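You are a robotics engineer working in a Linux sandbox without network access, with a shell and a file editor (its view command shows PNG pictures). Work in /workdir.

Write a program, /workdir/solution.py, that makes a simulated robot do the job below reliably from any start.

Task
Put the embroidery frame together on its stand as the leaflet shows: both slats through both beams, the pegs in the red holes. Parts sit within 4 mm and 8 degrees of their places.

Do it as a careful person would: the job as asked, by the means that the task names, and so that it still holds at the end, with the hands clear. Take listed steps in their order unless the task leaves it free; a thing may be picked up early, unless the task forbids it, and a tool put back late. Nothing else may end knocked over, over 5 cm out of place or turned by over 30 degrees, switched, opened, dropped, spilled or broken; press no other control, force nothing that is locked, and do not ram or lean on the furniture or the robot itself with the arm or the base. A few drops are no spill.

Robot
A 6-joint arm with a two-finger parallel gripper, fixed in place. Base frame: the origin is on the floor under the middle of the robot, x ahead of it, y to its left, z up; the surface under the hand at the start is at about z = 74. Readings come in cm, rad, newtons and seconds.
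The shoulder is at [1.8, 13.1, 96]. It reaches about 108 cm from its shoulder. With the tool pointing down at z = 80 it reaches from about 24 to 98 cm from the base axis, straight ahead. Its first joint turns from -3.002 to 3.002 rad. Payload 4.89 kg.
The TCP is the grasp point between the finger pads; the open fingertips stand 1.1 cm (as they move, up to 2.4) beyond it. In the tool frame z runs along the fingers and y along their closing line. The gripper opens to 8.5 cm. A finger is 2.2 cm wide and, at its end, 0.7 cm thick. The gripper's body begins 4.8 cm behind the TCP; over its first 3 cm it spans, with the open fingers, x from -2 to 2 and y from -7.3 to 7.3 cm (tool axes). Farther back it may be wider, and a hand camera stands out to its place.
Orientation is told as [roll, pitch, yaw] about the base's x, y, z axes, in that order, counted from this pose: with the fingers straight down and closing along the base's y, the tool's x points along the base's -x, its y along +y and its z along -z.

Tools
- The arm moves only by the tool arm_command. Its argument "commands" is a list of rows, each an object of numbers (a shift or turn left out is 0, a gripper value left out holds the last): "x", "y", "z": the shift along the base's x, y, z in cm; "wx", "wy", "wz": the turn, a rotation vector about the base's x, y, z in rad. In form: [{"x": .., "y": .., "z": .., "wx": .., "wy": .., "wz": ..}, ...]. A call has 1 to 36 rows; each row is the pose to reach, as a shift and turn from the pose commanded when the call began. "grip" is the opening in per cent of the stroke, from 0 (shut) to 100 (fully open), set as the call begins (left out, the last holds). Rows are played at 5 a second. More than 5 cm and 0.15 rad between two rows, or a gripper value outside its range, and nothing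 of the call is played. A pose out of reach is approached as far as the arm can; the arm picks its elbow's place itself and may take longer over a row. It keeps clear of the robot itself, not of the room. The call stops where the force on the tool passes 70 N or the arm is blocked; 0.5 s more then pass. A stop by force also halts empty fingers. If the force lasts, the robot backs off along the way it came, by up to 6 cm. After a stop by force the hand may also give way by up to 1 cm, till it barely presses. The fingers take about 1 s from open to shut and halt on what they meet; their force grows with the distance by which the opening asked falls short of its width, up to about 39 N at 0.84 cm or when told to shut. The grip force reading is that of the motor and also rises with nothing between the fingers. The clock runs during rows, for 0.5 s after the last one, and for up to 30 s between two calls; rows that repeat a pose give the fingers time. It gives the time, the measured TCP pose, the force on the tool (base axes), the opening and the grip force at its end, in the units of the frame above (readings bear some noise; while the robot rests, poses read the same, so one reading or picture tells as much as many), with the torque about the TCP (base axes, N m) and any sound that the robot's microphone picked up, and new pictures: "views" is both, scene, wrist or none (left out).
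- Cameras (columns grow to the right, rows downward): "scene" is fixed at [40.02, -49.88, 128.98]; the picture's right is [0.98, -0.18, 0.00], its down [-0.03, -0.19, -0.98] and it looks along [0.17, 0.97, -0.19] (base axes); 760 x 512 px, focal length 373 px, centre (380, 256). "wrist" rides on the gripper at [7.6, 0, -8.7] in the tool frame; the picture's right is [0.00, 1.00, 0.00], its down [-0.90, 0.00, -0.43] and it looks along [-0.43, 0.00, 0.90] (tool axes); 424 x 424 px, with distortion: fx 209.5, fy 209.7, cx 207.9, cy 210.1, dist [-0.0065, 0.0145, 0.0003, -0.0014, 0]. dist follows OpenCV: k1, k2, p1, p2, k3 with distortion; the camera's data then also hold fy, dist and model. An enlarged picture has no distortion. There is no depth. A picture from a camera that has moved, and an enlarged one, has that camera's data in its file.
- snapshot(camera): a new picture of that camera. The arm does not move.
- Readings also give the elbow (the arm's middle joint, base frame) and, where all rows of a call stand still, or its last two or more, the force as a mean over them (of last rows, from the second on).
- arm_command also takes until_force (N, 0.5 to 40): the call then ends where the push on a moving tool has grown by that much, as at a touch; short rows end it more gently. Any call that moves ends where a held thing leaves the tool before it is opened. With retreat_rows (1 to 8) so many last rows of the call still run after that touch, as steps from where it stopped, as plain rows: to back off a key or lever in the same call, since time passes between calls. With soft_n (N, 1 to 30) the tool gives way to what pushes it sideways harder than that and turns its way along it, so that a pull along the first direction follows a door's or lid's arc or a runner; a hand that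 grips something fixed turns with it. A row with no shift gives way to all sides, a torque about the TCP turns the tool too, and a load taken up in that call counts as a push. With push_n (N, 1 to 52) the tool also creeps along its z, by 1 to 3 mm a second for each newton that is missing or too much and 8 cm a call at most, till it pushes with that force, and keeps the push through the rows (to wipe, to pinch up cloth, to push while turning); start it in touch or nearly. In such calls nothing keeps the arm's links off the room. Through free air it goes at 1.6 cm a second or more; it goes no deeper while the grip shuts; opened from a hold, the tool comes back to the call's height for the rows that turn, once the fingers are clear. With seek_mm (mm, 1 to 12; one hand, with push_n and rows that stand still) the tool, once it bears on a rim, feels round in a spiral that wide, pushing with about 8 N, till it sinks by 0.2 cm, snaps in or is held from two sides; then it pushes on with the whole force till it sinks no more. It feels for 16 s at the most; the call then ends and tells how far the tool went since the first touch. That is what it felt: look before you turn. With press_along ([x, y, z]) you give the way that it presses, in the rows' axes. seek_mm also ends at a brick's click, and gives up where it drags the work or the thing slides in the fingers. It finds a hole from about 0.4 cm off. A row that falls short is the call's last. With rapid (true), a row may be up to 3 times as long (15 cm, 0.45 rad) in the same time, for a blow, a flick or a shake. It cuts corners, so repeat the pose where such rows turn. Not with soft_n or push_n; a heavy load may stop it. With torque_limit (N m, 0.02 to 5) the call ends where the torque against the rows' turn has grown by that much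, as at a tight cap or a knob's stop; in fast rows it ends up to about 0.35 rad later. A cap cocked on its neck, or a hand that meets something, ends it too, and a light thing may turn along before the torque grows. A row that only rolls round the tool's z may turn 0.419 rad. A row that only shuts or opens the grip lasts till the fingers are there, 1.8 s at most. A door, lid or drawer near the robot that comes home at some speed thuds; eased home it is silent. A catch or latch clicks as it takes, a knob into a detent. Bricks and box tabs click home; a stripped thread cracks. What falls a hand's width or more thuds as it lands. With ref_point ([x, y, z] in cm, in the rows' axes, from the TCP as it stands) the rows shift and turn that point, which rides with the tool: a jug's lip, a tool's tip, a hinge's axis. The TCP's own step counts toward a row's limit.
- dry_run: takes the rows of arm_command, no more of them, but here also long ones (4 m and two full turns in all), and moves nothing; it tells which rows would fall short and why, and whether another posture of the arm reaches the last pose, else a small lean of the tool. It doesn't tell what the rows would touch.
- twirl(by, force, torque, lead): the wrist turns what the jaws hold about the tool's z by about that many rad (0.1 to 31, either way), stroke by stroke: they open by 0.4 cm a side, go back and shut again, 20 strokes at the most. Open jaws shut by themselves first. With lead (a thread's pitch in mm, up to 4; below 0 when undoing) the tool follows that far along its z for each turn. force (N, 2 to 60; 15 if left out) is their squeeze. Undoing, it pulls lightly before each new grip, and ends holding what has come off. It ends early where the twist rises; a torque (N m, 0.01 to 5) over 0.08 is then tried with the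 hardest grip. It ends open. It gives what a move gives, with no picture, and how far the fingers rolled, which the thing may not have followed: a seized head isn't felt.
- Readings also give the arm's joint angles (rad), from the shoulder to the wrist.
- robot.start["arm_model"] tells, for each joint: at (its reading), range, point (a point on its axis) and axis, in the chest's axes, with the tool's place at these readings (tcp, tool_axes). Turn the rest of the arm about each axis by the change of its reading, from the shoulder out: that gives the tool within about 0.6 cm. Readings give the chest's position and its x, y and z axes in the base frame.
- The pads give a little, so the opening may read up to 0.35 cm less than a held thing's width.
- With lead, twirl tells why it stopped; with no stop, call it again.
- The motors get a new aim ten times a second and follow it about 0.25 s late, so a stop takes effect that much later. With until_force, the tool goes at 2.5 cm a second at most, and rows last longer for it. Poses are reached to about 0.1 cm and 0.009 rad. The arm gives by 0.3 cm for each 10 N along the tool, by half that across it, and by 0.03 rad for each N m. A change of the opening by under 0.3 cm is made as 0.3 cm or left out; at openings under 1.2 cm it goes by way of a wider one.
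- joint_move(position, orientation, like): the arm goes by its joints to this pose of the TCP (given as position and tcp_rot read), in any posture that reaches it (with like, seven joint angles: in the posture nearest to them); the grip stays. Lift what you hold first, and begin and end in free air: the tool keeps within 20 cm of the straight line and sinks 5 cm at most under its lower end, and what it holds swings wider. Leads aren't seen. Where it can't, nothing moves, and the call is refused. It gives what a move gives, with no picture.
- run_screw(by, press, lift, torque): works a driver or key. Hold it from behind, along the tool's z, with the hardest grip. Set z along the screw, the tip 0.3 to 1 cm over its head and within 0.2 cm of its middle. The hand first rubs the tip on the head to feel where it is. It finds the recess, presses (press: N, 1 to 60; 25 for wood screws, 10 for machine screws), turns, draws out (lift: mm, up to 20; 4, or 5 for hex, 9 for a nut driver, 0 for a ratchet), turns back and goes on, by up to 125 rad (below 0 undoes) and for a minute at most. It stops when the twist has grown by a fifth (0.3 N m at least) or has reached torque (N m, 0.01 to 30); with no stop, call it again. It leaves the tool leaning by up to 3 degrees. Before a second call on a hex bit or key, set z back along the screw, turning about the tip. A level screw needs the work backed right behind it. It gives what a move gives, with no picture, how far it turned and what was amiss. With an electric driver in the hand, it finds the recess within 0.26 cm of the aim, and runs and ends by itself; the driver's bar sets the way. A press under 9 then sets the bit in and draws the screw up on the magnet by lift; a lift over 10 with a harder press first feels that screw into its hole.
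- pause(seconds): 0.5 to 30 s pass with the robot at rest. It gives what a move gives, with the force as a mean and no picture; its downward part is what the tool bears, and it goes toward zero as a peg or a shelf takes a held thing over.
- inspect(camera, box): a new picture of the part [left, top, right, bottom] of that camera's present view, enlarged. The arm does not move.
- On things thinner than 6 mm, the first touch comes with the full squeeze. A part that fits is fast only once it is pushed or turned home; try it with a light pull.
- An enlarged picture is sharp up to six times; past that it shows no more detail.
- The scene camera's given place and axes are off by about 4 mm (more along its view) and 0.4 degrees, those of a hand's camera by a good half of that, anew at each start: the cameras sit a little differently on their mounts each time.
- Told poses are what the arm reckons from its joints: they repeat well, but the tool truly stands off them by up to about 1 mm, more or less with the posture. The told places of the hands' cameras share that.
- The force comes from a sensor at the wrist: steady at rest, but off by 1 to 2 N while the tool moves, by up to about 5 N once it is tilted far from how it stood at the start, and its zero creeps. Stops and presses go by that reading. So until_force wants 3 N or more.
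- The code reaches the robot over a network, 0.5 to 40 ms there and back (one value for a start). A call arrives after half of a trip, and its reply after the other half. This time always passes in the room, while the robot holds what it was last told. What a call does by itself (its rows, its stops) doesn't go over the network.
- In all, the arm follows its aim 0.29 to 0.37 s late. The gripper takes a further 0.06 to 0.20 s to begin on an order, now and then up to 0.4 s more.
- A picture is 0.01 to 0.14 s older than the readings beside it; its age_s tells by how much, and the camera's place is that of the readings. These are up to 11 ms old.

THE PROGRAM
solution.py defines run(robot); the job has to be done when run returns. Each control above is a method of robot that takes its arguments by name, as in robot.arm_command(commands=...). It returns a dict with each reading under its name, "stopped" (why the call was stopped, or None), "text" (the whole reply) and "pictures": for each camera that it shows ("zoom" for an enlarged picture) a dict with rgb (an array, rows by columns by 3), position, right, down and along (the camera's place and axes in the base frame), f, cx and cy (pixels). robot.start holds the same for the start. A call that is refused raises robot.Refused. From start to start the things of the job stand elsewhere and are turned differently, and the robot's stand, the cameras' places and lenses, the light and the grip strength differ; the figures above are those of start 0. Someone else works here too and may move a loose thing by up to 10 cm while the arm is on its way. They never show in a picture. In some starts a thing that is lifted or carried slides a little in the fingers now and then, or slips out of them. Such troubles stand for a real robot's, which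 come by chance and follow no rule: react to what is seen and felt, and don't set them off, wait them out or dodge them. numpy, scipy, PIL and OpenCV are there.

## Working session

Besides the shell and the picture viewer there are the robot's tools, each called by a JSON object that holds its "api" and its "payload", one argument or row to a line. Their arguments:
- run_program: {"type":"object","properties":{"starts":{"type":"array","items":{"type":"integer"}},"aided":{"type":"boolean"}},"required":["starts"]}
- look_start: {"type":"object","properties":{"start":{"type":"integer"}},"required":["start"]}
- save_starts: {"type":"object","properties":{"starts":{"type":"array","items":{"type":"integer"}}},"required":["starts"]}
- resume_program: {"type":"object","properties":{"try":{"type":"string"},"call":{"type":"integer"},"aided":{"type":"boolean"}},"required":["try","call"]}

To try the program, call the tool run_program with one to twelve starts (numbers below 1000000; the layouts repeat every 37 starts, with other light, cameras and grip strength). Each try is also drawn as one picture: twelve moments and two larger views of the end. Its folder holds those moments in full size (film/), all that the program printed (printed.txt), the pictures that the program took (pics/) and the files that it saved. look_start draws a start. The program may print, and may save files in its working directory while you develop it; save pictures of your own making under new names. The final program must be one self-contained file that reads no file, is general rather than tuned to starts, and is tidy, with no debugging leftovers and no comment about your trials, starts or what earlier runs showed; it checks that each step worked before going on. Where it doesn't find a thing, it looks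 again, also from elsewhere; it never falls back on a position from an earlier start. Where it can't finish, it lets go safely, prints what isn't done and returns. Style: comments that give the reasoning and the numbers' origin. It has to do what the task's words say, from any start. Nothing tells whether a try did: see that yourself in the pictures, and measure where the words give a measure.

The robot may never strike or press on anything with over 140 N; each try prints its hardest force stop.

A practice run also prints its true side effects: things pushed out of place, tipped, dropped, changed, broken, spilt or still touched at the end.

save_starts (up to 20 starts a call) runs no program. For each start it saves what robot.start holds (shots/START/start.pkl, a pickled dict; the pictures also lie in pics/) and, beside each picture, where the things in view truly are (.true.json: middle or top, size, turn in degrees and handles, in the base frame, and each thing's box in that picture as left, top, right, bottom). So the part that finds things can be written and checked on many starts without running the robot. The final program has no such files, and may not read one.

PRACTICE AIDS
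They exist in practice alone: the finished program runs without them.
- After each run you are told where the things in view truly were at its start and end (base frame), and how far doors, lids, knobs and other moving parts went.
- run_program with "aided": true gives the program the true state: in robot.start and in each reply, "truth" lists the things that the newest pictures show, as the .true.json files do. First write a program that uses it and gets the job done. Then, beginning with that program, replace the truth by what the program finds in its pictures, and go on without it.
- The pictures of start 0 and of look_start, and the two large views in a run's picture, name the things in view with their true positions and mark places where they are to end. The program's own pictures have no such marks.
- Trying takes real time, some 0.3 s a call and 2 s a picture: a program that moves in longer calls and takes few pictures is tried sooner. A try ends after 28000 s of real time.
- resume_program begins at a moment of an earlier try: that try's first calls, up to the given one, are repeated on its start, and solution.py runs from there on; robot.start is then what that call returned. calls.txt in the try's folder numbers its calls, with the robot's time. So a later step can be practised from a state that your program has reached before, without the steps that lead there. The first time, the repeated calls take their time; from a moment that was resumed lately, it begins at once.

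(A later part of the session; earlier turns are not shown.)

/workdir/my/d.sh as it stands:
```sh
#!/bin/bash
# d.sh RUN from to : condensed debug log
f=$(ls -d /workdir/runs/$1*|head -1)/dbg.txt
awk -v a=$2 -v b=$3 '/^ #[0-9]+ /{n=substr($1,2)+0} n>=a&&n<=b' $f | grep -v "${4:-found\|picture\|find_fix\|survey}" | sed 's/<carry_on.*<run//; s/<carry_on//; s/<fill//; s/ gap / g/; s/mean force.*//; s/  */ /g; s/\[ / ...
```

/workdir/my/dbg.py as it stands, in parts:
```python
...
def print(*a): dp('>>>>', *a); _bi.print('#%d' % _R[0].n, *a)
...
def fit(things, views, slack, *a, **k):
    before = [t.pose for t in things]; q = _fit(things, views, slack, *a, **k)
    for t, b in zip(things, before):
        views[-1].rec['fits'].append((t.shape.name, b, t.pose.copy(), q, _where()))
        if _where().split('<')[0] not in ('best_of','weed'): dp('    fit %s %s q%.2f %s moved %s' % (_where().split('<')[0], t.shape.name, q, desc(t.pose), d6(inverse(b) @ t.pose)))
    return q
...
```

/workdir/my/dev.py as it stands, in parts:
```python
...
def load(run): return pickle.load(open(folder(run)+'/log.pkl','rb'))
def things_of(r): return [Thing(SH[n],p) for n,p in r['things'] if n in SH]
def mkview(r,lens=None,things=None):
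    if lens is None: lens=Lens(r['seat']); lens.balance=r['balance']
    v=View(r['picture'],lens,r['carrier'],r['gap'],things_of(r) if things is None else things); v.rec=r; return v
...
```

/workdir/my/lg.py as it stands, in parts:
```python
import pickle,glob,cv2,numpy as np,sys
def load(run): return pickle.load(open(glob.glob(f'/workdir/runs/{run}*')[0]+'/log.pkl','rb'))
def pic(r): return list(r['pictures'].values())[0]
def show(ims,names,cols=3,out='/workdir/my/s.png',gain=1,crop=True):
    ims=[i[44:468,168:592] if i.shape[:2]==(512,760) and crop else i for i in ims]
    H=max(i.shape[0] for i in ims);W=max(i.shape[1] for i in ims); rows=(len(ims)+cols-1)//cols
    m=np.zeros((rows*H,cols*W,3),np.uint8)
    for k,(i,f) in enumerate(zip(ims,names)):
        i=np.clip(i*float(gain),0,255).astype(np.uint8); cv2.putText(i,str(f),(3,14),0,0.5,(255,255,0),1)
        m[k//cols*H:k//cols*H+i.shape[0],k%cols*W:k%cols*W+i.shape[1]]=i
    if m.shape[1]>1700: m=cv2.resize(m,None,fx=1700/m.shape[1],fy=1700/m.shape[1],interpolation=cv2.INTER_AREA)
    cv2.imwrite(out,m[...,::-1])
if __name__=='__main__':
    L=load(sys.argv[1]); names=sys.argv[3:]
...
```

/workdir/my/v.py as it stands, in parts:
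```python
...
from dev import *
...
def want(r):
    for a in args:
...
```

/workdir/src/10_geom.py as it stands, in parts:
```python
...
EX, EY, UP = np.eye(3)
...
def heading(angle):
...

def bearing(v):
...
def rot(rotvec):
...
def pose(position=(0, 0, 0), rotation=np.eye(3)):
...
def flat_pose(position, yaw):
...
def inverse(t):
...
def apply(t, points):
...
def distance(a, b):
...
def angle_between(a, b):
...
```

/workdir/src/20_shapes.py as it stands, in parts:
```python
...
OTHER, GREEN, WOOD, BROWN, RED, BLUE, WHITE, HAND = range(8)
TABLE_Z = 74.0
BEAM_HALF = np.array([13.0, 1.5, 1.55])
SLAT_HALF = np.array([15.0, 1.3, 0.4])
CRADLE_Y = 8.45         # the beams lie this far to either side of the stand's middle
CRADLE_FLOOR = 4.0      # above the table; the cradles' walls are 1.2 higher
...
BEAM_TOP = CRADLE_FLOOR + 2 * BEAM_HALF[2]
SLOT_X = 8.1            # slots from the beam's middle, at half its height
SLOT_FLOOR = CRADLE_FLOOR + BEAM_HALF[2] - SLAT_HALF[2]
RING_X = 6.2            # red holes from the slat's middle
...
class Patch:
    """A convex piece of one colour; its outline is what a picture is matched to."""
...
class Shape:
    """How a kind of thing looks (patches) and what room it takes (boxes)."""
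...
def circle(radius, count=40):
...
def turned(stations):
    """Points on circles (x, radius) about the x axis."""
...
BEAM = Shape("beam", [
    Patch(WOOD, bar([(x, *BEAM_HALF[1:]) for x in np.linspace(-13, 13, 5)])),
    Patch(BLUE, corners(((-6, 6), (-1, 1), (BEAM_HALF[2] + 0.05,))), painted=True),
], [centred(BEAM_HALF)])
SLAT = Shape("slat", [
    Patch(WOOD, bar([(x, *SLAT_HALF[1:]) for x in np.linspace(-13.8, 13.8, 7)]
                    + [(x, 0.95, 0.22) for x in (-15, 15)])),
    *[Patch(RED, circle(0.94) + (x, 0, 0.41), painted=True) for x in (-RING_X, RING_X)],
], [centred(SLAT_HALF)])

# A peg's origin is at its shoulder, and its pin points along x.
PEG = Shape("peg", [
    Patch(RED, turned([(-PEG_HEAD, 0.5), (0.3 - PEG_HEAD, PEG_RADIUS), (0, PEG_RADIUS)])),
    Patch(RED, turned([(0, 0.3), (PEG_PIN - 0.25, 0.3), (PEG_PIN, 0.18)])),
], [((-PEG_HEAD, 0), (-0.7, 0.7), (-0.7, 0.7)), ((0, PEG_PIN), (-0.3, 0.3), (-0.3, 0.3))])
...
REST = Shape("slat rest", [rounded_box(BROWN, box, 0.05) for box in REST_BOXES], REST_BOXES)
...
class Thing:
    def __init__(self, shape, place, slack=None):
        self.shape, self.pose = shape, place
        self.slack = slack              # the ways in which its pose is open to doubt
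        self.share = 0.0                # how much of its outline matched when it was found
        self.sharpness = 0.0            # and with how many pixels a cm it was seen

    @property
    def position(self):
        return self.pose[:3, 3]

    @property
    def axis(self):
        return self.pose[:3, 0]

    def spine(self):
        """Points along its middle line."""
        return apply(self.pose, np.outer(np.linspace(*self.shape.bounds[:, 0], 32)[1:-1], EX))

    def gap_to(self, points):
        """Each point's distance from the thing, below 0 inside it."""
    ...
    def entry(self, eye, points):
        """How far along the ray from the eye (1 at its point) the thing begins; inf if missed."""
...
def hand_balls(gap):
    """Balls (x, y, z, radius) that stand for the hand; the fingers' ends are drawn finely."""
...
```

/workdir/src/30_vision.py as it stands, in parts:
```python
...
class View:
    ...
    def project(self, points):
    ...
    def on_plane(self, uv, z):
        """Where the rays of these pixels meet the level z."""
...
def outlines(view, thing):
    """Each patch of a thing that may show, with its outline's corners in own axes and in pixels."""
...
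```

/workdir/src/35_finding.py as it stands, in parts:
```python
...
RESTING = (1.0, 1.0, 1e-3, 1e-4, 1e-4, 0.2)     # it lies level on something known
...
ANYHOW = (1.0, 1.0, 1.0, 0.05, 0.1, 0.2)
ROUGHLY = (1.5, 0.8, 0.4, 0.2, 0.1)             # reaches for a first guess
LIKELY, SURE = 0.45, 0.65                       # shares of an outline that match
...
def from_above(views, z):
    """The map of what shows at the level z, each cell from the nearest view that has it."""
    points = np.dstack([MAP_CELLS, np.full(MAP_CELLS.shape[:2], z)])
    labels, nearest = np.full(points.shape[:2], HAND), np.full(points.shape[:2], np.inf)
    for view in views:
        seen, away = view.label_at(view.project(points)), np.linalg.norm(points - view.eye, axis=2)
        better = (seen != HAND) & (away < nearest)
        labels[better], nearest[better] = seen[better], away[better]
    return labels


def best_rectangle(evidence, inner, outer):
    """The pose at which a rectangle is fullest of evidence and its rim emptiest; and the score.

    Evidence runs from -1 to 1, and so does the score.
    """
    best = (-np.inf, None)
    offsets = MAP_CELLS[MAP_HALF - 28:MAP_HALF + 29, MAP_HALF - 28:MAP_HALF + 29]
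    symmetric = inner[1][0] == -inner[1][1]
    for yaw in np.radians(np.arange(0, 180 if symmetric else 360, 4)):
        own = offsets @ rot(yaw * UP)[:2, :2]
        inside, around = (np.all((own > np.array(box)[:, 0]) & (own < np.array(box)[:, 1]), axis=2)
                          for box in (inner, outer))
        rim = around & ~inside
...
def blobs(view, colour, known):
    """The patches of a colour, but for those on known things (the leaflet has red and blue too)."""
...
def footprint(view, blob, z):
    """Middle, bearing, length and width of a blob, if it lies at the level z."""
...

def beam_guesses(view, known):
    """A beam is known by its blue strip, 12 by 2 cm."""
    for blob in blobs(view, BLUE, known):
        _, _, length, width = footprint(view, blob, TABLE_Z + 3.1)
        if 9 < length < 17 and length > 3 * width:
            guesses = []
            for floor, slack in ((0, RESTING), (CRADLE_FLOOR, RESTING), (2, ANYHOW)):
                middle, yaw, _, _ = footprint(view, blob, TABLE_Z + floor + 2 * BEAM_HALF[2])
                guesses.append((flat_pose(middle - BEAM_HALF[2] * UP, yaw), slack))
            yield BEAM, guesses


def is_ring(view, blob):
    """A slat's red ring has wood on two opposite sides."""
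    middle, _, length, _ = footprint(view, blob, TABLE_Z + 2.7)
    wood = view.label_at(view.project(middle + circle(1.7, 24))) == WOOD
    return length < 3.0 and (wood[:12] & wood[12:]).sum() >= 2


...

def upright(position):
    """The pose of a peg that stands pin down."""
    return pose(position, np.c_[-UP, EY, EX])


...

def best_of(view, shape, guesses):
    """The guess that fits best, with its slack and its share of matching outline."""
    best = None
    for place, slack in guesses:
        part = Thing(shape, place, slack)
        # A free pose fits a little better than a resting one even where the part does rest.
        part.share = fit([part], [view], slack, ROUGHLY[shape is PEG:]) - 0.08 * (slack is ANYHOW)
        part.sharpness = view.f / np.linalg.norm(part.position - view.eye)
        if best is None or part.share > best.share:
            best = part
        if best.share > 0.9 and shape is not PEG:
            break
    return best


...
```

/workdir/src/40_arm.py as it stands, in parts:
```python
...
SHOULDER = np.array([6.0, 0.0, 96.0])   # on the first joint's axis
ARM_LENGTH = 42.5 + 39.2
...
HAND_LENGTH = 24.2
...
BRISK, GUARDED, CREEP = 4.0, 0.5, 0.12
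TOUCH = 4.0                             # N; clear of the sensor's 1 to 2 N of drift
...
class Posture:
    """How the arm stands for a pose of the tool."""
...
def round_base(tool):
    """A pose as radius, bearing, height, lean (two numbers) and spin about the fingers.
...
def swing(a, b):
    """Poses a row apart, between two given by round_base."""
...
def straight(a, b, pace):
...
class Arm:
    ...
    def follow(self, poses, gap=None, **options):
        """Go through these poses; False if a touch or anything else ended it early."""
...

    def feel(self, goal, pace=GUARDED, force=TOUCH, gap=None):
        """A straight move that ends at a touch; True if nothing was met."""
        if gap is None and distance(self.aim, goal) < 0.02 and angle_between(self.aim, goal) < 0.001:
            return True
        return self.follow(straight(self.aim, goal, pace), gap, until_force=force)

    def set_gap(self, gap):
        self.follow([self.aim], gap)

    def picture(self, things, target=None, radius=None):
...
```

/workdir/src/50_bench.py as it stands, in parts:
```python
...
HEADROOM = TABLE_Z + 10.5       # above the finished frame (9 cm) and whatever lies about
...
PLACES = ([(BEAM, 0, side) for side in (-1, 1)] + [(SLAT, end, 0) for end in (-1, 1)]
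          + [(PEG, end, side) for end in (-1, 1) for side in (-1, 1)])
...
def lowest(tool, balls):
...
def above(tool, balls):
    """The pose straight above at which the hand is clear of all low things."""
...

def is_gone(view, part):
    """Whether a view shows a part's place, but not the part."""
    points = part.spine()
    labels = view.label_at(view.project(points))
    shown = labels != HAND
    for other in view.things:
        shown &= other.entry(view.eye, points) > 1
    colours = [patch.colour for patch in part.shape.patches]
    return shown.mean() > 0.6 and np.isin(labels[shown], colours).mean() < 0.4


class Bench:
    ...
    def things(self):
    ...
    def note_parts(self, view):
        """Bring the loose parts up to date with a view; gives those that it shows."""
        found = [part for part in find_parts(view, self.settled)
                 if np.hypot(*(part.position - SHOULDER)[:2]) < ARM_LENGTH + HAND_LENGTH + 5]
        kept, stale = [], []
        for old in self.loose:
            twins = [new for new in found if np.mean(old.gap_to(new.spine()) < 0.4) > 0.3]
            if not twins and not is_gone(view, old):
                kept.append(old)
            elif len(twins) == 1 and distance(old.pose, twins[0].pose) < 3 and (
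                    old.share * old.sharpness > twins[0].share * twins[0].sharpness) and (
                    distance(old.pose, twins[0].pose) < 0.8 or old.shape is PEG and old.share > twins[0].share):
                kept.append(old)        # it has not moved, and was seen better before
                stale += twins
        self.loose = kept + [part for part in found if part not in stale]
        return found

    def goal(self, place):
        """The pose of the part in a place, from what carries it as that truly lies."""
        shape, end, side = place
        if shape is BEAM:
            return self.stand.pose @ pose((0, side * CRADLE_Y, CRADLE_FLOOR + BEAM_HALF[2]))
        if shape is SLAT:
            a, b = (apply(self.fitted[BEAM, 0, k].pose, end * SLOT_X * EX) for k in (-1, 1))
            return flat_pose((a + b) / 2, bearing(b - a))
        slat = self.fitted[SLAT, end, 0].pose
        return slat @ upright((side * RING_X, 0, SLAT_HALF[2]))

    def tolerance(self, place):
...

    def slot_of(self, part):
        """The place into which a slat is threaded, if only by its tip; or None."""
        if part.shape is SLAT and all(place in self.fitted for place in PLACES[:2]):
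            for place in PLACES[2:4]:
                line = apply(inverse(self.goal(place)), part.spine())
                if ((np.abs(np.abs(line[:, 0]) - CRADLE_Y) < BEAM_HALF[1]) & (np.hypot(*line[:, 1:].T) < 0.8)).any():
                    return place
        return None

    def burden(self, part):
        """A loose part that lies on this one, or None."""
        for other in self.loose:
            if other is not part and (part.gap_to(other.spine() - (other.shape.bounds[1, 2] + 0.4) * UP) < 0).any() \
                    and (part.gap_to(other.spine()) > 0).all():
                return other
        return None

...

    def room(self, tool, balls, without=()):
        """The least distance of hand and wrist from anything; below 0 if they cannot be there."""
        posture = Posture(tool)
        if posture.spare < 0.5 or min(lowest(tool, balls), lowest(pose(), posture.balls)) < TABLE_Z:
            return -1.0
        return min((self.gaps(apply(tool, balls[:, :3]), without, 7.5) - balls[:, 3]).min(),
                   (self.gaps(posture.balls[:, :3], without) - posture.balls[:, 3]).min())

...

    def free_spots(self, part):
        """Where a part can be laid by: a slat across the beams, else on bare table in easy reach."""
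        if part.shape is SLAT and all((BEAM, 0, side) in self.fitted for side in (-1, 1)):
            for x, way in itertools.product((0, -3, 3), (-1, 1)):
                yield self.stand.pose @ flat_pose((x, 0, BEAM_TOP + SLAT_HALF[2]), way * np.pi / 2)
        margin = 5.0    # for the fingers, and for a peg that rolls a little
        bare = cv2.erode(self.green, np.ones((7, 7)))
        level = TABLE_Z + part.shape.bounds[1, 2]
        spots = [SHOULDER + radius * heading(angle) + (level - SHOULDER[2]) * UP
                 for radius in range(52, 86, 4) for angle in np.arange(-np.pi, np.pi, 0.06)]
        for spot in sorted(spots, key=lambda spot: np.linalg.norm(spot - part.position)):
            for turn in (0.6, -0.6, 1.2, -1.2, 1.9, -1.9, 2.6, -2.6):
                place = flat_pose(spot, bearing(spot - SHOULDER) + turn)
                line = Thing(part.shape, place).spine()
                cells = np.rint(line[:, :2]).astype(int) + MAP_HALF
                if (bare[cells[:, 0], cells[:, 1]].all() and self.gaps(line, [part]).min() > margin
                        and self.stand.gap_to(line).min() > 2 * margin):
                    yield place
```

```bash
cd /workdir/my && python v.py 019_start36 4 raw 249 252 256 264 && ./d.sh 019_start36 241 249 "found\|picture\|travel" 130; ./d.sh 019_start36 296 308 "found\|picture\|travel" 130
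```

```text
 fit measure peg q0.68 [45.48 52.24 82.58] y37.47 t[-87.31 2.67] moved [-0.09 -0.03 0 ] [0. 0 2.6]
 #242 t581 bring<set_peg<advance r3 [46.61, 50.63, 84.92] g1.35 F[-0.1, -0.1, 1.0] 
 #243 t583 bring<set_peg<advance r21 [46.63, 50.62, 84.43] g1.35 F[-0.5, 0.1, 2.2] row 6: TOUCH
 fit measure peg q1.00 [45.51 52.24 81.55] y-151.93 t[-88.01 -1.98] moved [0.08 0 0 ] [0. 0 -2.2]
 fit pin_to_hole slat q0.95 [49.98 47.93 79.55] y135.81 t[0. 0] moved [-0.02 -0.05 0 ] [0 0 0]
 #245 t584 set_peg<advance r2 [46.64, 50.6, 84.93] g1.35 F[0.4, -0.2, 1.1] 
 #246 t585 bring<set_peg<advance r3 [46.76, 50.57, 84.93] g1.35 F[-0.2, 0.3, 1.1] 
 #247 t587 bring<set_peg<advance r22 [46.78, 50.55, 84.48] g1.35 F[-0.2, -0.2, 2.3] row 7: TOUCH
 fit measure peg q0.85 [45.73 52.22 81.6 ] y51.33 t[-89.47 0.5 ] moved [0 -0.01 0 ] [0. 0 0.49]
 fit pin_to_hole slat q0.94 [49.95 47.96 79.55] y135.81 t[0 0] moved [0.02 -0.05 0 ] [0 0 0]
 #249 t589 set_peg<advance r2 [46.78, 50.58, 84.96] g1.35 F[0.0, 0.0, 1.5] 
 fit measure peg q1.00 [30.42 59.17 74.7 ] y32.62 t[0 0] moved [-0.03 -0.02 0 ] [0. 0 0.35]
 #297 t679 take<advance r20 [27.84, 57.52, 76.57] g3.04 F[0.6, 2.6, -0.5] 
 fit measure peg q0.97 [30.4 59.16 74.7 ] y32.99 t[0 0] moved [-0.03 0 0 ] [0 0 0.37]
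 #299 t681 close_on<take<advance r2 [27.84, 57.51, 76.57] g1.35 F[0.5, 2.5, -0.4] 
 in hand off [0.01 0 0.01] [-0.07 -0.32 0.27]
 #302 t694 bring<set_peg<advance r9 [46.83, 50.97, 85.49] g1.35 F[-0.4, -0.8, 1.4] 
 fit measure peg q1.00 [45.46 52.24 82.45] y-129.34 t[-89.5 -0.5] moved [0 -0.04 0 ] [0 0 -0.5]
 #304 t696 bring<set_peg<advance r2 [46.84, 50.99, 85.09] g1.35 F[-0.2, -0.8, 1.5] 
 #305 t698 bring<set_peg<advance r22 [46.88, 50.98, 84.32] g1.35 F[0.0, -0.4, 1.8] row 10: TOUCH
 #306 t699 set_peg<advance r3 [46.93, 50.89, 84.31] g1.35 F[0.1, -0.5, 1.8] 
 #307 t703 set_peg<advance r15 [46.95, 50.91, 83.07] g1.35 F[0.4, -0.2, 2.0] row 15: TOUCH
 #308 t704 release<advance r2 [46.95, 50.91, 83.07] g2.38 F[0.0, -0.7, 1.1] 
```

View /workdir/my/s.png

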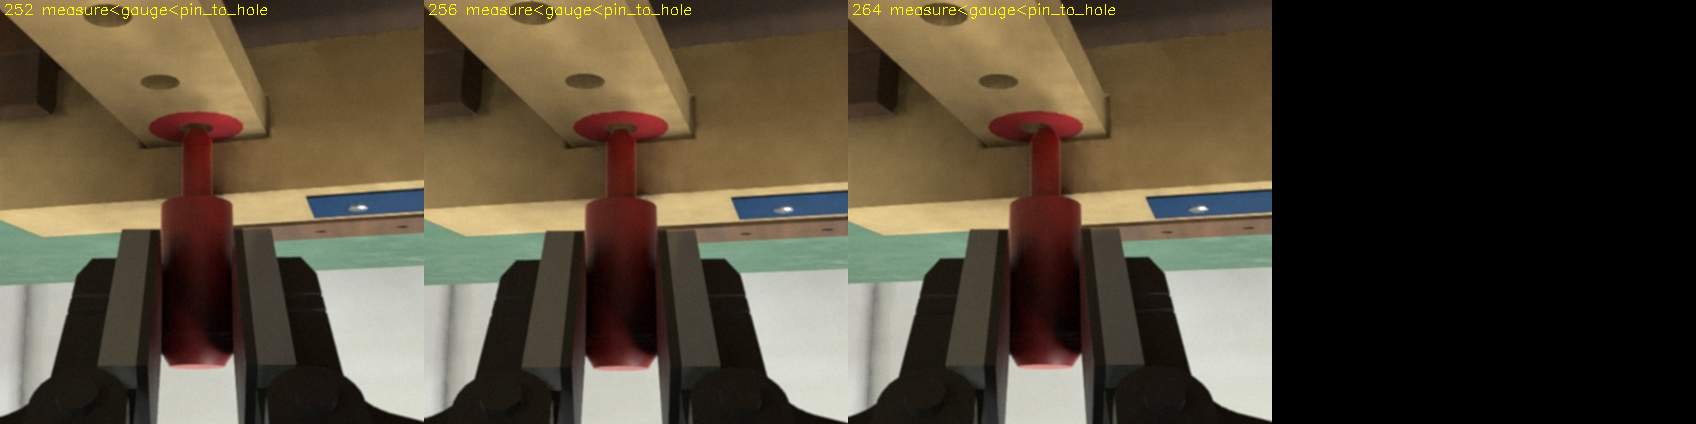

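```bash
cd /workdir/my && cat > pegs.py <<'E'
import sys,glob,re,numpy as np
for f in sorted(sum((glob.glob(f'/workdir/runs/{r}*/dbg.txt') for r in sys.argv[1:]),[])):
    out=[]
    for blk in open(f).read().split('== take ')[1:]:
        if not blk.startswith('peg') or 'bring<set_peg' not in blk: continue
        fx=float(re.search(r'fingers \[ *(\S+)',blk)[1]); al=re.search(r'along (\S+)',blk)[1]
        n=blk.count('fit pin_to_hole'); head=len(re.findall(r't\d+ set_peg<advance r1[0-9]',blk))
        out.append('%.0f%s:%d%s'%(np.degrees(np.arcsin(fx)),'' if al=='-2.0' else 'r',n,'h'*head))
    print(f.split('/')[-2],' '.join(out))
E
python pegs.py 019 014; python - <<'E'
from dev import *
L=load('019_start36'); ims=[]
for r in L:
    if r['n'] in (244,248,252,268,272,303):
        im=np.clip(np.asarray(r['picture']['rgb'],float)*1.8,0,255).astype(np.uint8); v=mkview(r); pg=[f for f in r['fits'] if f[0]=='peg'][0][2]
        u=v.project(apply(pg,1.6*EX)).round().astype(int); c=cv2.resize(im[u[1]-35:u[1]+35,u[0]-53:u[0]+53],None,fx=4,fy=4,interpolation=cv2.INTER_CUBIC)
        for p in v.project(apply(pg,turned([(1.6,.18)])[::4])): cv2.circle(c,tuple(((p-u+(53,35)+.5)*4).astype(int).tolist()),1,(0,255,255),-1)
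        ims.append(c)
cv2.imwrite('s.png',np.vstack([np.hstack(ims[:3]),np.hstack(ims[3:])])[...,::-1])
E
```

```text
014_start0 50:0 50:0 50:0 50:0
014_start27 
014_start43 50:0 43:0 43:0 43:0
014_start8 50:0 50:0 43:0 50:0
019_start12 50:0 50:0 50:0 50:0
019_start13 50:0 36:0 50:0 43:0
019_start16 50:0 50:0 43:0 50:0
019_start2 
019_start20 50:0 50:0 50:0 43:0
019_start22 43:0 50:0 43:0 43:0
019_start27 50:0 50:0 50:0 50:6
019_start29 43:0 50:0 50:0 50:0
019_start3 50:0 43:0 50:0 43:0
019_start34 50:0 43:0 43:1 43:1
019_start36 43:0 43:0 36:0 43:8 50:0
019_start7 50:0 50:0 50:0 50:0
```

View /workdir/my/s.png

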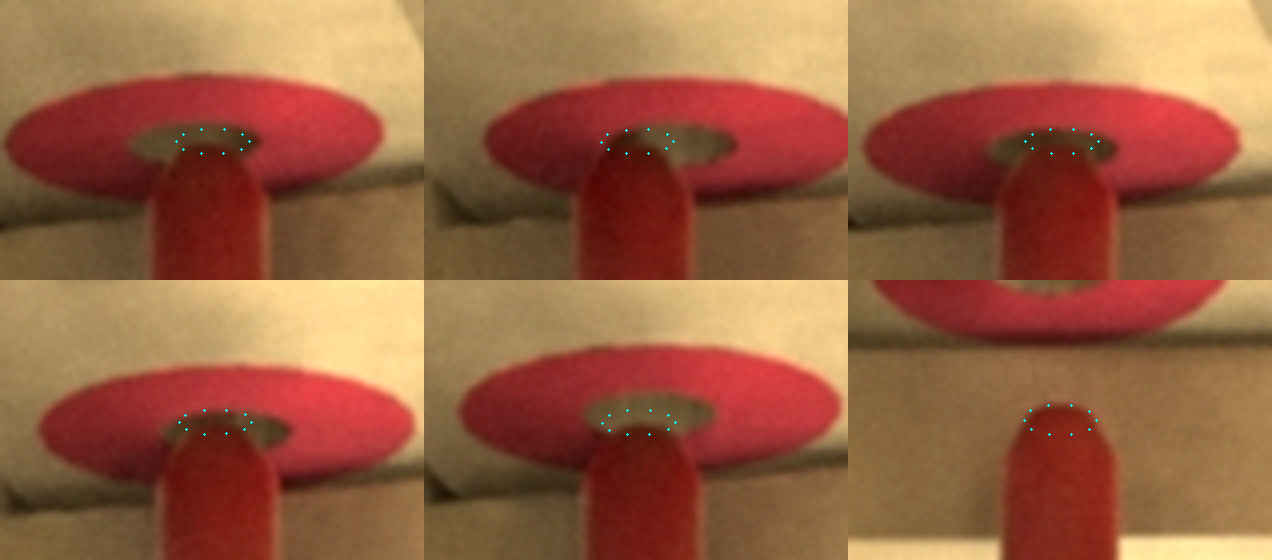

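```bash
cd /workdir/my && ls ../runs/019_start36/film | tr '\n' ' '; python - <<'E'
from dev import *
for run,ns in (('019_start36',(252,303)),('019_start27',None),('019_start34',None)):
  for r in load(run):
    if (ns and r['n'] in ns) or (not ns and 'pin_to_hole' in r['where']):
        th=things_of(r)[:-1]; T=r['carrier']; b=hand_balls(1.4); P=apply(T,b[:,:3]); o=[]
        for t in th:
            g=t.gap_to(P)-b[:,3]
            if g.min()<1.6: o.append('%s %.2f ball%s at%s'%(t.shape.name,g.min(),np.round(b[g.argmin(),:3],1),np.round(apply(inverse(T),t.position),1)))
        pg=[f for f in r['fits'] if f[0]=='peg'][0][2]
        print(run[4:],r['n'],np.round(pg[:3,3],2),' | '.join(o))
E
```

```text
00_0s.png 01_35s.png 02_68s.png 03_94s.png 04_129s.png 05_167s.png 06_223s.png 07_283s.png 08_361s.png 09_456s.png 10_580s.png 11_712s.png start36 252 [45.54 52.18 81.57] beam 1.53 ball[1.1 1.4 2.5] at[2.2 8.3 5. ] | peg 1.57 ball[ 8.7 -1.2 -8.2] at[10.  -3.  -4.2]
start36 303 [45.46 52.24 82.45] 
start27 307 [66.03 65.03 81.64] 
start27 311 [66.24 64.97 81.67] 
start27 315 [66.05 64.95 81.57] 
start27 319 [65.93 65.06 81.63] 
start27 323 [66.04 64.92 81.59] 
start27 327 [65.86 65.13 81.63] beam 1.55 ball[0.7 1.4 2.5] at[1.9 8.3 5. ]
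start34 240 [66.8  57.86 81.44] 
start34 278 [57.98 66.62 81.46] beam 1.47 ball[0.7 1.4 2.5] at[2.  8.4 4.7]
```

```bash
cd /workdir/my && ./d.sh 019_start27 300 333 "found\|picture\|travel\|r2 \|r3 " 125 | sed 's/<advance//; s/fit //'; python - <<'E'
from dev import *
L=load('019_start27'); ims=[]
for r in L:
    if 300<r['n']<330:
        im=np.clip(np.asarray(r['picture']['rgb'],float)*1.8,0,255).astype(np.uint8); v=mkview(r); pg=[f for f in r['fits'] if f[0]=='peg'][0][2]
        u=v.project(apply(pg,1.6*EX)).round().astype(int); c=cv2.resize(im[u[1]-35:u[1]+35,u[0]-50:u[0]+50],None,fx=3,fy=3,interpolation=cv2.INTER_CUBIC)
        for p in v.project(apply(pg,turned([(1.6,.18)])[::4])): cv2.circle(c,tuple(((p-u+(50,35)+.5)*3).astype(int).tolist()),1,(0,255,255),-1)
        ims.append(c)
ims+=[ims[0]*0]*2
cv2.imwrite('s.png',np.vstack([np.hstack(ims[:4]),np.hstack(ims[4:8])])[...,::-1])
E
```

```text
 in hand off [0 0.02 0.07] [-0.11 -0.21 0.37]
 #303 t792 bring<set_peg r9 [66.93, 63.42, 85.43] g1.35 F[1.9, 0.4, 0.9] 
 measure peg q0.95 [65.96 64.96 82.46] y-158.19 t[-88.71 -1.28] moved [-0.06 -0.06 0 ] [0 0 -1.12]
 #306 t796 bring<set_peg r21 [66.96, 63.46, 84.66] g1.35 F[1.8, 0.6, 2.0] row 7: TOUCH
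 measure peg q0.98 [66.03 65.03 81.64] y75.62 t[-89.58 0.3 ] moved [0.06 -0.02 0 ] [0 0 0.22]
 pin_to_hole slat q0.96 [70.37 60.74 79.55] y135.15 t[0. 0] moved [0.11 -0.02 0 ] [0 0 0]
 #310 t800 bring<set_peg r21 [67.18, 63.4, 84.69] g1.35 F[1.5, 1.0, 1.6] row 7: TOUCH
 measure peg q1.00 [66.24 64.97 81.67] y82.71 t[-89.48 0.32] moved [0. 0.01 0 ] [0 0 0.24]
 pin_to_hole slat q0.99 [70.37 60.76 79.55] y135.15 t[0. 0] moved [0.12 -0.04 0 ] [0 0 0]
 #314 t805 bring<set_peg r21 [67.01, 63.4, 84.6] g1.35 F[1.9, 1.0, 0.7] row 7: TOUCH
 measure peg q1.00 [66.05 64.95 81.57] y-167.28 t[-89.39 -0.58] moved [0. 0 0] [0 0 -0.38]
 pin_to_hole slat q0.97 [70.35 60.77 79.55] y135.15 t[0. 0] moved [0.14 -0.03 0 ] [0 0 0]
 #318 t809 bring<set_peg r21 [66.88, 63.49, 84.65] g1.35 F[1.9, 0.7, 1.7] row 8: TOUCH
 measure peg q1.00 [65.93 65.06 81.63] y90.86 t[-89.52 0.23] moved [0 -0.01 0 ] [0 0 0.29]
 pin_to_hole slat q0.97 [70.37 60.73 79.55] y135.15 t[0. 0] moved [0.09 -0.02 0 ] [0 0 0]
 #322 t814 bring<set_peg r21 [66.99, 63.35, 84.61] g1.35 F[1.7, 0.6, 0.8] row 8: TOUCH
 measure peg q0.98 [66.04 64.92 81.59] y115.94 t[-89.58 0.03] moved [0. 0 0] [0 0 -0.2]
 pin_to_hole slat q0.99 [70.34 60.78 79.55] y135.15 t[0. 0] moved [0.16 -0.03 0 ] [0 0 0]
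 #326 t818 bring<set_peg r21 [66.81, 63.56, 84.66] g1.35 F[1.3, 0.5, 1.5] row 7: TOUCH
 measure peg q1.00 [65.86 65.13 81.63] y64.70 t[-89.27 0.6 ] moved [0. 0 0] [0 0 0.57]
 pin_to_hole slat q0.91 [70.36 60.77 79.55] y135.15 t[0. 0] moved [0.13 -0.04 0 ] [0 0 0]
 #330 t826 bring<set_peg r21 [67.13, 63.37, 83.09] g1.35 F[1.5, 0.7, 2.0] row 20: TOUCH
```

View /workdir/my/s.png

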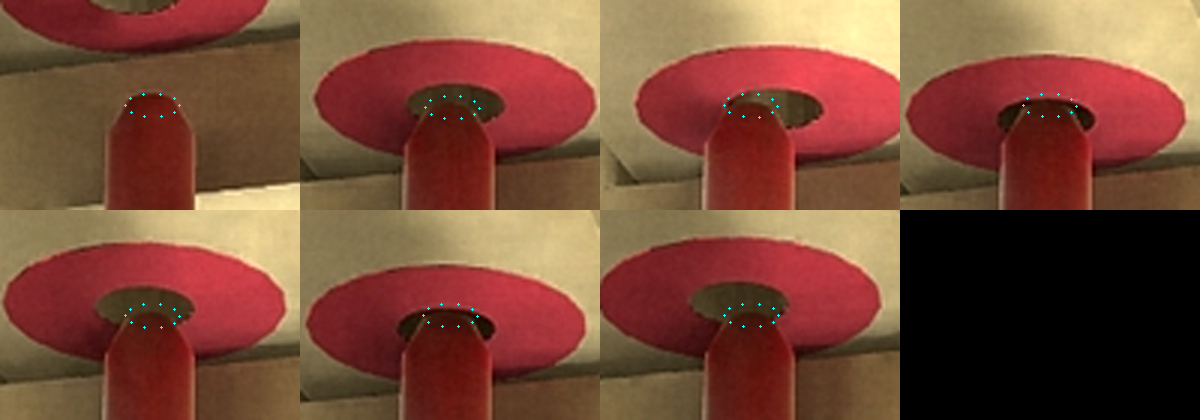

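```bash
cd /workdir && cp -r src my/src_019 && python - <<'E'
def edit(p, *pairs):
    s=open(p).read()
    for a,b in pairs:
        assert s.count(a)==1,(p,a,s.count(a)); s=s.replace(a,b)
    open(p,'w').write(s)
def between(p,a,b,new):
    s=open(p).read(); i=s.index(a); j=s.index(b,i) if b else len(s); open(p,'w').write(s[:i]+new+s[j:])

edit('src/20_shapes.py',("""# A peg's origin is at its shoulder""","""# A bar that was dropped may come to lie on the wrong side. A slat has its rings on both faces.
TOPPLED_BEAM = Shape("toppled beam", BEAM.patches[:1], BEAM.boxes)
SLAT_ON_EDGE = Shape("slat on edge", [Patch(WOOD, SLAT.patches[0].points[:, [0, 2, 1]])], SLAT.boxes[:, [0, 2, 1]])
RIGHTED = {TOPPLED_BEAM: BEAM, SLAT_ON_EDGE: SLAT}

# A peg's origin is at its shoulder"""),
("""    def spine(self):""","""    @property
    def kind(self):
        return RIGHTED.get(self.shape, self.shape)

    def spine(self):"""))

p='src/35_finding.py'
between(p,"def beam_guesses","def is_ring",'''def ends_of(blob):
    """The two ends of a long blob's middle line."""
    middle, sides, angle = cv2.minAreaRect(blob.astype(np.float32))
    half = max(sides) / 2 * heading(np.radians(angle + 90 * (sides[1] > sides[0])))[:2]
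    return np.array([middle - half, middle + half])


def ground_under(points, known):
    """The height of whatever is topmost at each of these points."""
    sky = points.mean(0) + 1e4 * UP
    points = points * (1, 1, 0) + TABLE_Z * UP
    return sky[2] + (TABLE_Z - sky[2]) * np.min([np.ones(len(points))] + [t.entry(sky, points) for t in known], axis=0)


def level_pose(view, uv, floor, shape):
    """The pose of a bar whose top is centred on the line between two pixels, lying level on a floor."""
    a, b = view.on_plane(uv, TABLE_Z + floor + 2 * shape.bounds[1, 2])
    return flat_pose((a + b) / 2 - shape.bounds[1, 2] * UP, bearing(b - a))


def leaning_poses(view, uv, shape, known, on_top=True, end=0):
    """The same for a bar that lies across other things, with its middle as low as they let it.

    The pixels may be on its middle line instead, and may show only the piece at one end (-1 or 1).
    """
    length, half_width, half_height = shape.bounds[1]
    x, slopes, places = np.linspace(-length, length, 41), np.linspace(-0.35, 0.35, 141), []
    for floor in (0, 3, 7):
        levels = np.full(2, TABLE_Z + floor + half_height)
        for _ in range(3):
            a, b = view.on_plane(uv, levels + half_height * on_top)
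            along = heading(bearing(b - a))
            middle = (a + b) / 2 - end * (length - np.linalg.norm(b - a) / 2) * along
            ground = np.max([ground_under(middle + np.outer(x, along) + k * half_width * np.cross(UP, along), known)
                             for k in (-0.6, 0.6)], axis=0)
            heights = (ground - slopes[:, None] * x).max(1) + half_height
            k = np.argmin(heights + 0.01 * np.abs(slopes))
            levels = heights[k] + slopes[k] * (np.array([a, b]) - middle) @ along
        place = flat_pose((*middle[:2], heights[k]), bearing(along)) @ pose(rotation=rot(-np.arctan(slopes[k]) * EY))
        if all(distance(place, other) > 0.5 for other in places):
            places.append(place)
    return [(place, ANYHOW) for place in places]


def beam_guesses(view, known):
    """A beam is known by its blue strip, 12 by 2 cm."""
    for blob in blobs(view, BLUE, known):
        _, _, length, width = footprint(view, blob, TABLE_Z + 3.1)
        if 9 < length < 17 and length > 3 * width:
            yield BEAM, ([(level_pose(view, ends_of(blob), floor, BEAM), RESTING) for floor in (0, CRADLE_FLOOR)]
                         + leaning_poses(view, ends_of(blob), BEAM, known))


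''')
between(p,"            guesses = []\n            for floor, slack in ((REST","def upright",'''            floors = (REST.bounds[1, 2], BEAM_TOP, 0, SLOT_FLOOR)
            yield SLAT, ([(level_pose(view, pair, floor, SLAT), RESTING) for floor in floors]
                         + leaning_poses(view, pair, SLAT, known))


''')
between(p,"def best_of",None,'''def lies_soundly(part, known):
    """Whether a part is borne by the table or by known things, and is not sunk into them."""
    underside = part.spine() - part.shape.bounds[1, 2] * UP
    gaps = np.min([underside[:, 2] - TABLE_Z] + [thing.gap_to(underside) for thing in known], axis=0)
    return gaps.min() < 0.6 and (gaps < -0.35).mean() < 0.3


def best_of(view, shape, guesses):
    """The guess that fits best, with its slack and its share of matching outline."""
    best = None
    for place, slack in guesses:
        part = Thing(shape, place, slack)
        part.share = fit([part], [view], slack, ROUGHLY[shape is PEG:])
        # A free pose fits a little better than a resting one even where the part does rest.
        part.share -= 0.08 * (slack is ANYHOW) + 0.2 * (shape is not PEG and not lies_soundly(part, view.things))
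        part.sharpness = view.f / np.linalg.norm(part.position - view.eye)
        if best is None or part.share > best.share:
            best = part
        if best.share > 0.9 and shape is not PEG:
            break
    return best


def find_parts(view, known):
    """The beams, slats and pegs that a view shows beside the known things."""
    found = []
    for guesser in (beam_guesses, slat_guesses, peg_guesses):
        view.things = known + found
        for shape, guesses in guesser(view, view.things):
            part = best_of(view, shape, guesses)
            if part and part.share > LIKELY:
                found.append(part)
    view.things = known + found
    return found


def find_by_wood(view, known, kinds):
    """Bars of these kinds that show neither strip nor rings, found as long patches of stray wood."""
    stray = np.isin(view.labels, (WOOD, BLUE, RED)).astype(np.uint8)
    for thing in known:
        for patch, _, uv in outlines(view, thing):
            if patch.colour != BROWN:
                corner_pixels = np.clip(uv, -2e4, 2e4).astype(np.int32)
                cv2.fillConvexPoly(stray, corner_pixels, 0)
                cv2.polylines(stray, [corner_pixels], True, 0, 5)
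    count, index, stats, _ = cv2.connectedComponentsWithStats(stray)
    view.things, found = known, []
    for k in np.flatnonzero(stats[1:, cv2.CC_STAT_AREA] >= 50) + 1:
        blob = np.argwhere(index == k)[:, ::-1]
        _, _, length, width = footprint(view, blob, TABLE_Z + 2)
        if 11 < length < 40 and length > 2.5 * width:
            ends = (0,) if length > 31 else (-1, 1)
            parts = [best_of(view, shape, [guess for end in ends for guess in
                                           leaning_poses(view, ends_of(blob), shape, known, False, end)])
                     for shape in (TOPPLED_BEAM, SLAT_ON_EDGE, SLAT) if RIGHTED.get(shape, shape) in kinds]
            found += [part for part in [max(parts, key=lambda part: part.share)] if part.share > LIKELY]
    return found


''')

p='src/40_arm.py'
between(p,"    def feel(self","    def set_gap",'''    def feel(self, goal, pace=GUARDED, force=TOUCH, gap=None):
        """A straight move that ends at a touch; True if nothing was met."""
        if gap is None and distance(self.aim, goal) < 0.02 and angle_between(self.aim, goal) < 0.001:
            return True
        # At speed the sensor now and then tells of a touch in free air; a true one comes again.
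        return any(self.follow(straight(self.aim, goal, pace), gap, until_force=force)
                   for _ in range(1 + (pace >= GUARDED)))

''')

p='src/50_bench.py'
edit(p,("""        for view in views:
            self.note_parts(view)

""","""        for view in views:
            self.note_parts(view)
        for view in views:
            self.note_strays(view)

    def in_reach(self, part):
        off_table = self.fence[:, :2] @ part.position[:2] + self.fence[:, 2]
        return off_table.max() < 3 and np.hypot(*(part.position - SHOULDER)[:2]) < ARM_LENGTH + HAND_LENGTH + 5

    def note_strays(self, view):
        \"\"\"While a bar is missing, look for one that lies on the wrong side.\"\"\"
        missing = [kind for kind in (BEAM, SLAT) if sum(thing.kind is kind and thing.share > SURE for thing in self.things) < 2]
        if missing:
            for part in filter(self.in_reach, find_by_wood(view, self.things, missing)):
                self.loose = [old for old in self.loose if not coincide(old, part) or old.share > part.share]
                self.loose += [part] * (not any(coincide(old, part) for old in self.things))
        view.things = self.things

"""),
("""        found = [part for part in find_parts(view, self.settled)
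                 if np.hypot(*(part.position - SHOULDER)[:2]) < ARM_LENGTH + HAND_LENGTH + 5]
""","""        found = list(filter(self.in_reach, find_parts(view, self.settled)))
"""),
("[new for new in found if np.mean(old.gap_to(new.spine()) < 0.4) > 0.3]","[new for new in found if coincide(old, new)]"),
("def is_gone(view, part):",'''def coincide(a, b):
    """Whether two things take up so much of the same room that they have to be one."""
    return np.mean(a.gap_to(b.spine()) < 0.4) > 0.3


def is_gone(view, part):'''),
("    return shown.mean() > 0.6 and np.isin(labels[shown], colours).mean() < 0.4","    return shown.mean() > 0.6 and np.isin(labels[shown], colours).mean() < 0.4"),
("""apply(self.fitted[BEAM, 0, k].pose, end * SLOT_X * EX)""","""apply(self.pose_in((BEAM, 0, k)), end * SLOT_X * EX)"""),
("""        slat = self.fitted[SLAT, end, 0].pose
        return slat @ upright((side * RING_X, 0, SLAT_HALF[2]))
""","""        return self.pose_in((SLAT, end, 0)) @ upright((side * RING_X, 0, SLAT_HALF[2]))

    def pose_in(self, place):
        return self.fitted[place].pose if place in self.fitted else self.goal(place)
"""))
between(p,"    def slot_of(self","    def burden",'''    def slot_of(self, part):
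        """The place to which a bar is tied: a slat by the slot it is in, a beam by slats in it; or None."""
        for place in PLACES[:4]:
            if place[0] is part.shape and place not in self.fitted:
                line = apply(inverse(self.goal(place)), part.spine())
                off = np.hypot(*line[:, 1:].T)
                if part.shape is BEAM and any(other[0] is SLAT for other in self.fitted) and off.max() < 3:
                    return place
                if part.shape is SLAT and ((np.abs(np.abs(line[:, 0]) - CRADLE_Y) < BEAM_HALF[1]) & (off < 0.8)).any():
                    return place
        return None

''')
between(p,"    def room(self","    def free_spots",'''    def room(self, tool, balls, without=(), spare=0.5):
        """The least distance of hand and wrist from anything; -1 if they cannot be there."""
        posture = Posture(tool)
        if posture.spare < spare or min(lowest(tool, balls), lowest(pose(), posture.balls)) < TABLE_Z:
            return -1.0
        return min((self.gaps(apply(tool, balls[:, :3]), without, 7.5) - balls[:, 3]).min(),
                   (self.gaps(posture.balls[:, :3], without) - posture.balls[:, 3]).min())

    def room_along(self, tools, balls, without=(), least=0.0):
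        """The least room at these poses; it is not looked into further once there is too little."""
        room = np.inf
        for tool in tools:
            room = min(room, self.room(tool, balls, without))
            if room < least:
                return -1.0
        return room

    def room_down(self, tool, balls, without=(), least=0.0):
        """The least room on the way straight down to a pose, in steps no thicker than a slat."""
        return self.room_along([tool] + straight(tool, above(tool, balls), 0.8), balls, without, least)

    def route(self, start, goal, balls):
        """A free way between two poses above the low things: direct, higher, or drawn in; or None."""
        a, b = round_base(start), round_base(goal)
        spare = min(0.7, Posture(start).spare, Posture(goal).spare) - 0.2
        margin = min(1.1, self.room(start, balls, (), spare), self.room(goal, balls, (), spare)) - 0.1
        detours = [[np.r_[min(p[0], radius), p[1], max(a[2], b[2]) + rise, p[3:]] for p in (a, b)]
                   for rise in (0, 6, 14, 24) for radius in (110, 88, 80, 68, 55)]
        for detour in [[]] + detours:
            stops = [a] + detour + [b]
            path = [tool for leg in zip(stops, stops[1:]) for tool in swing(*leg)]
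            if all(lowest(tool, balls) > HEADROOM - 0.5 and self.room(tool, balls, (), spare) > margin for tool in path):
                return path
        return None

''')
E
grep -n "sharpness == 0\|\.share" src/70_job.py
```

```text
131:                part.share = fit([part], [view], part.slack)
132:                if part.share > SURE and distance(part.pose, goal) < bench.tolerance(place):
343:            return (bench.slot_of(part) != place, part.share < SURE, bench.burden(part) is not None,
```

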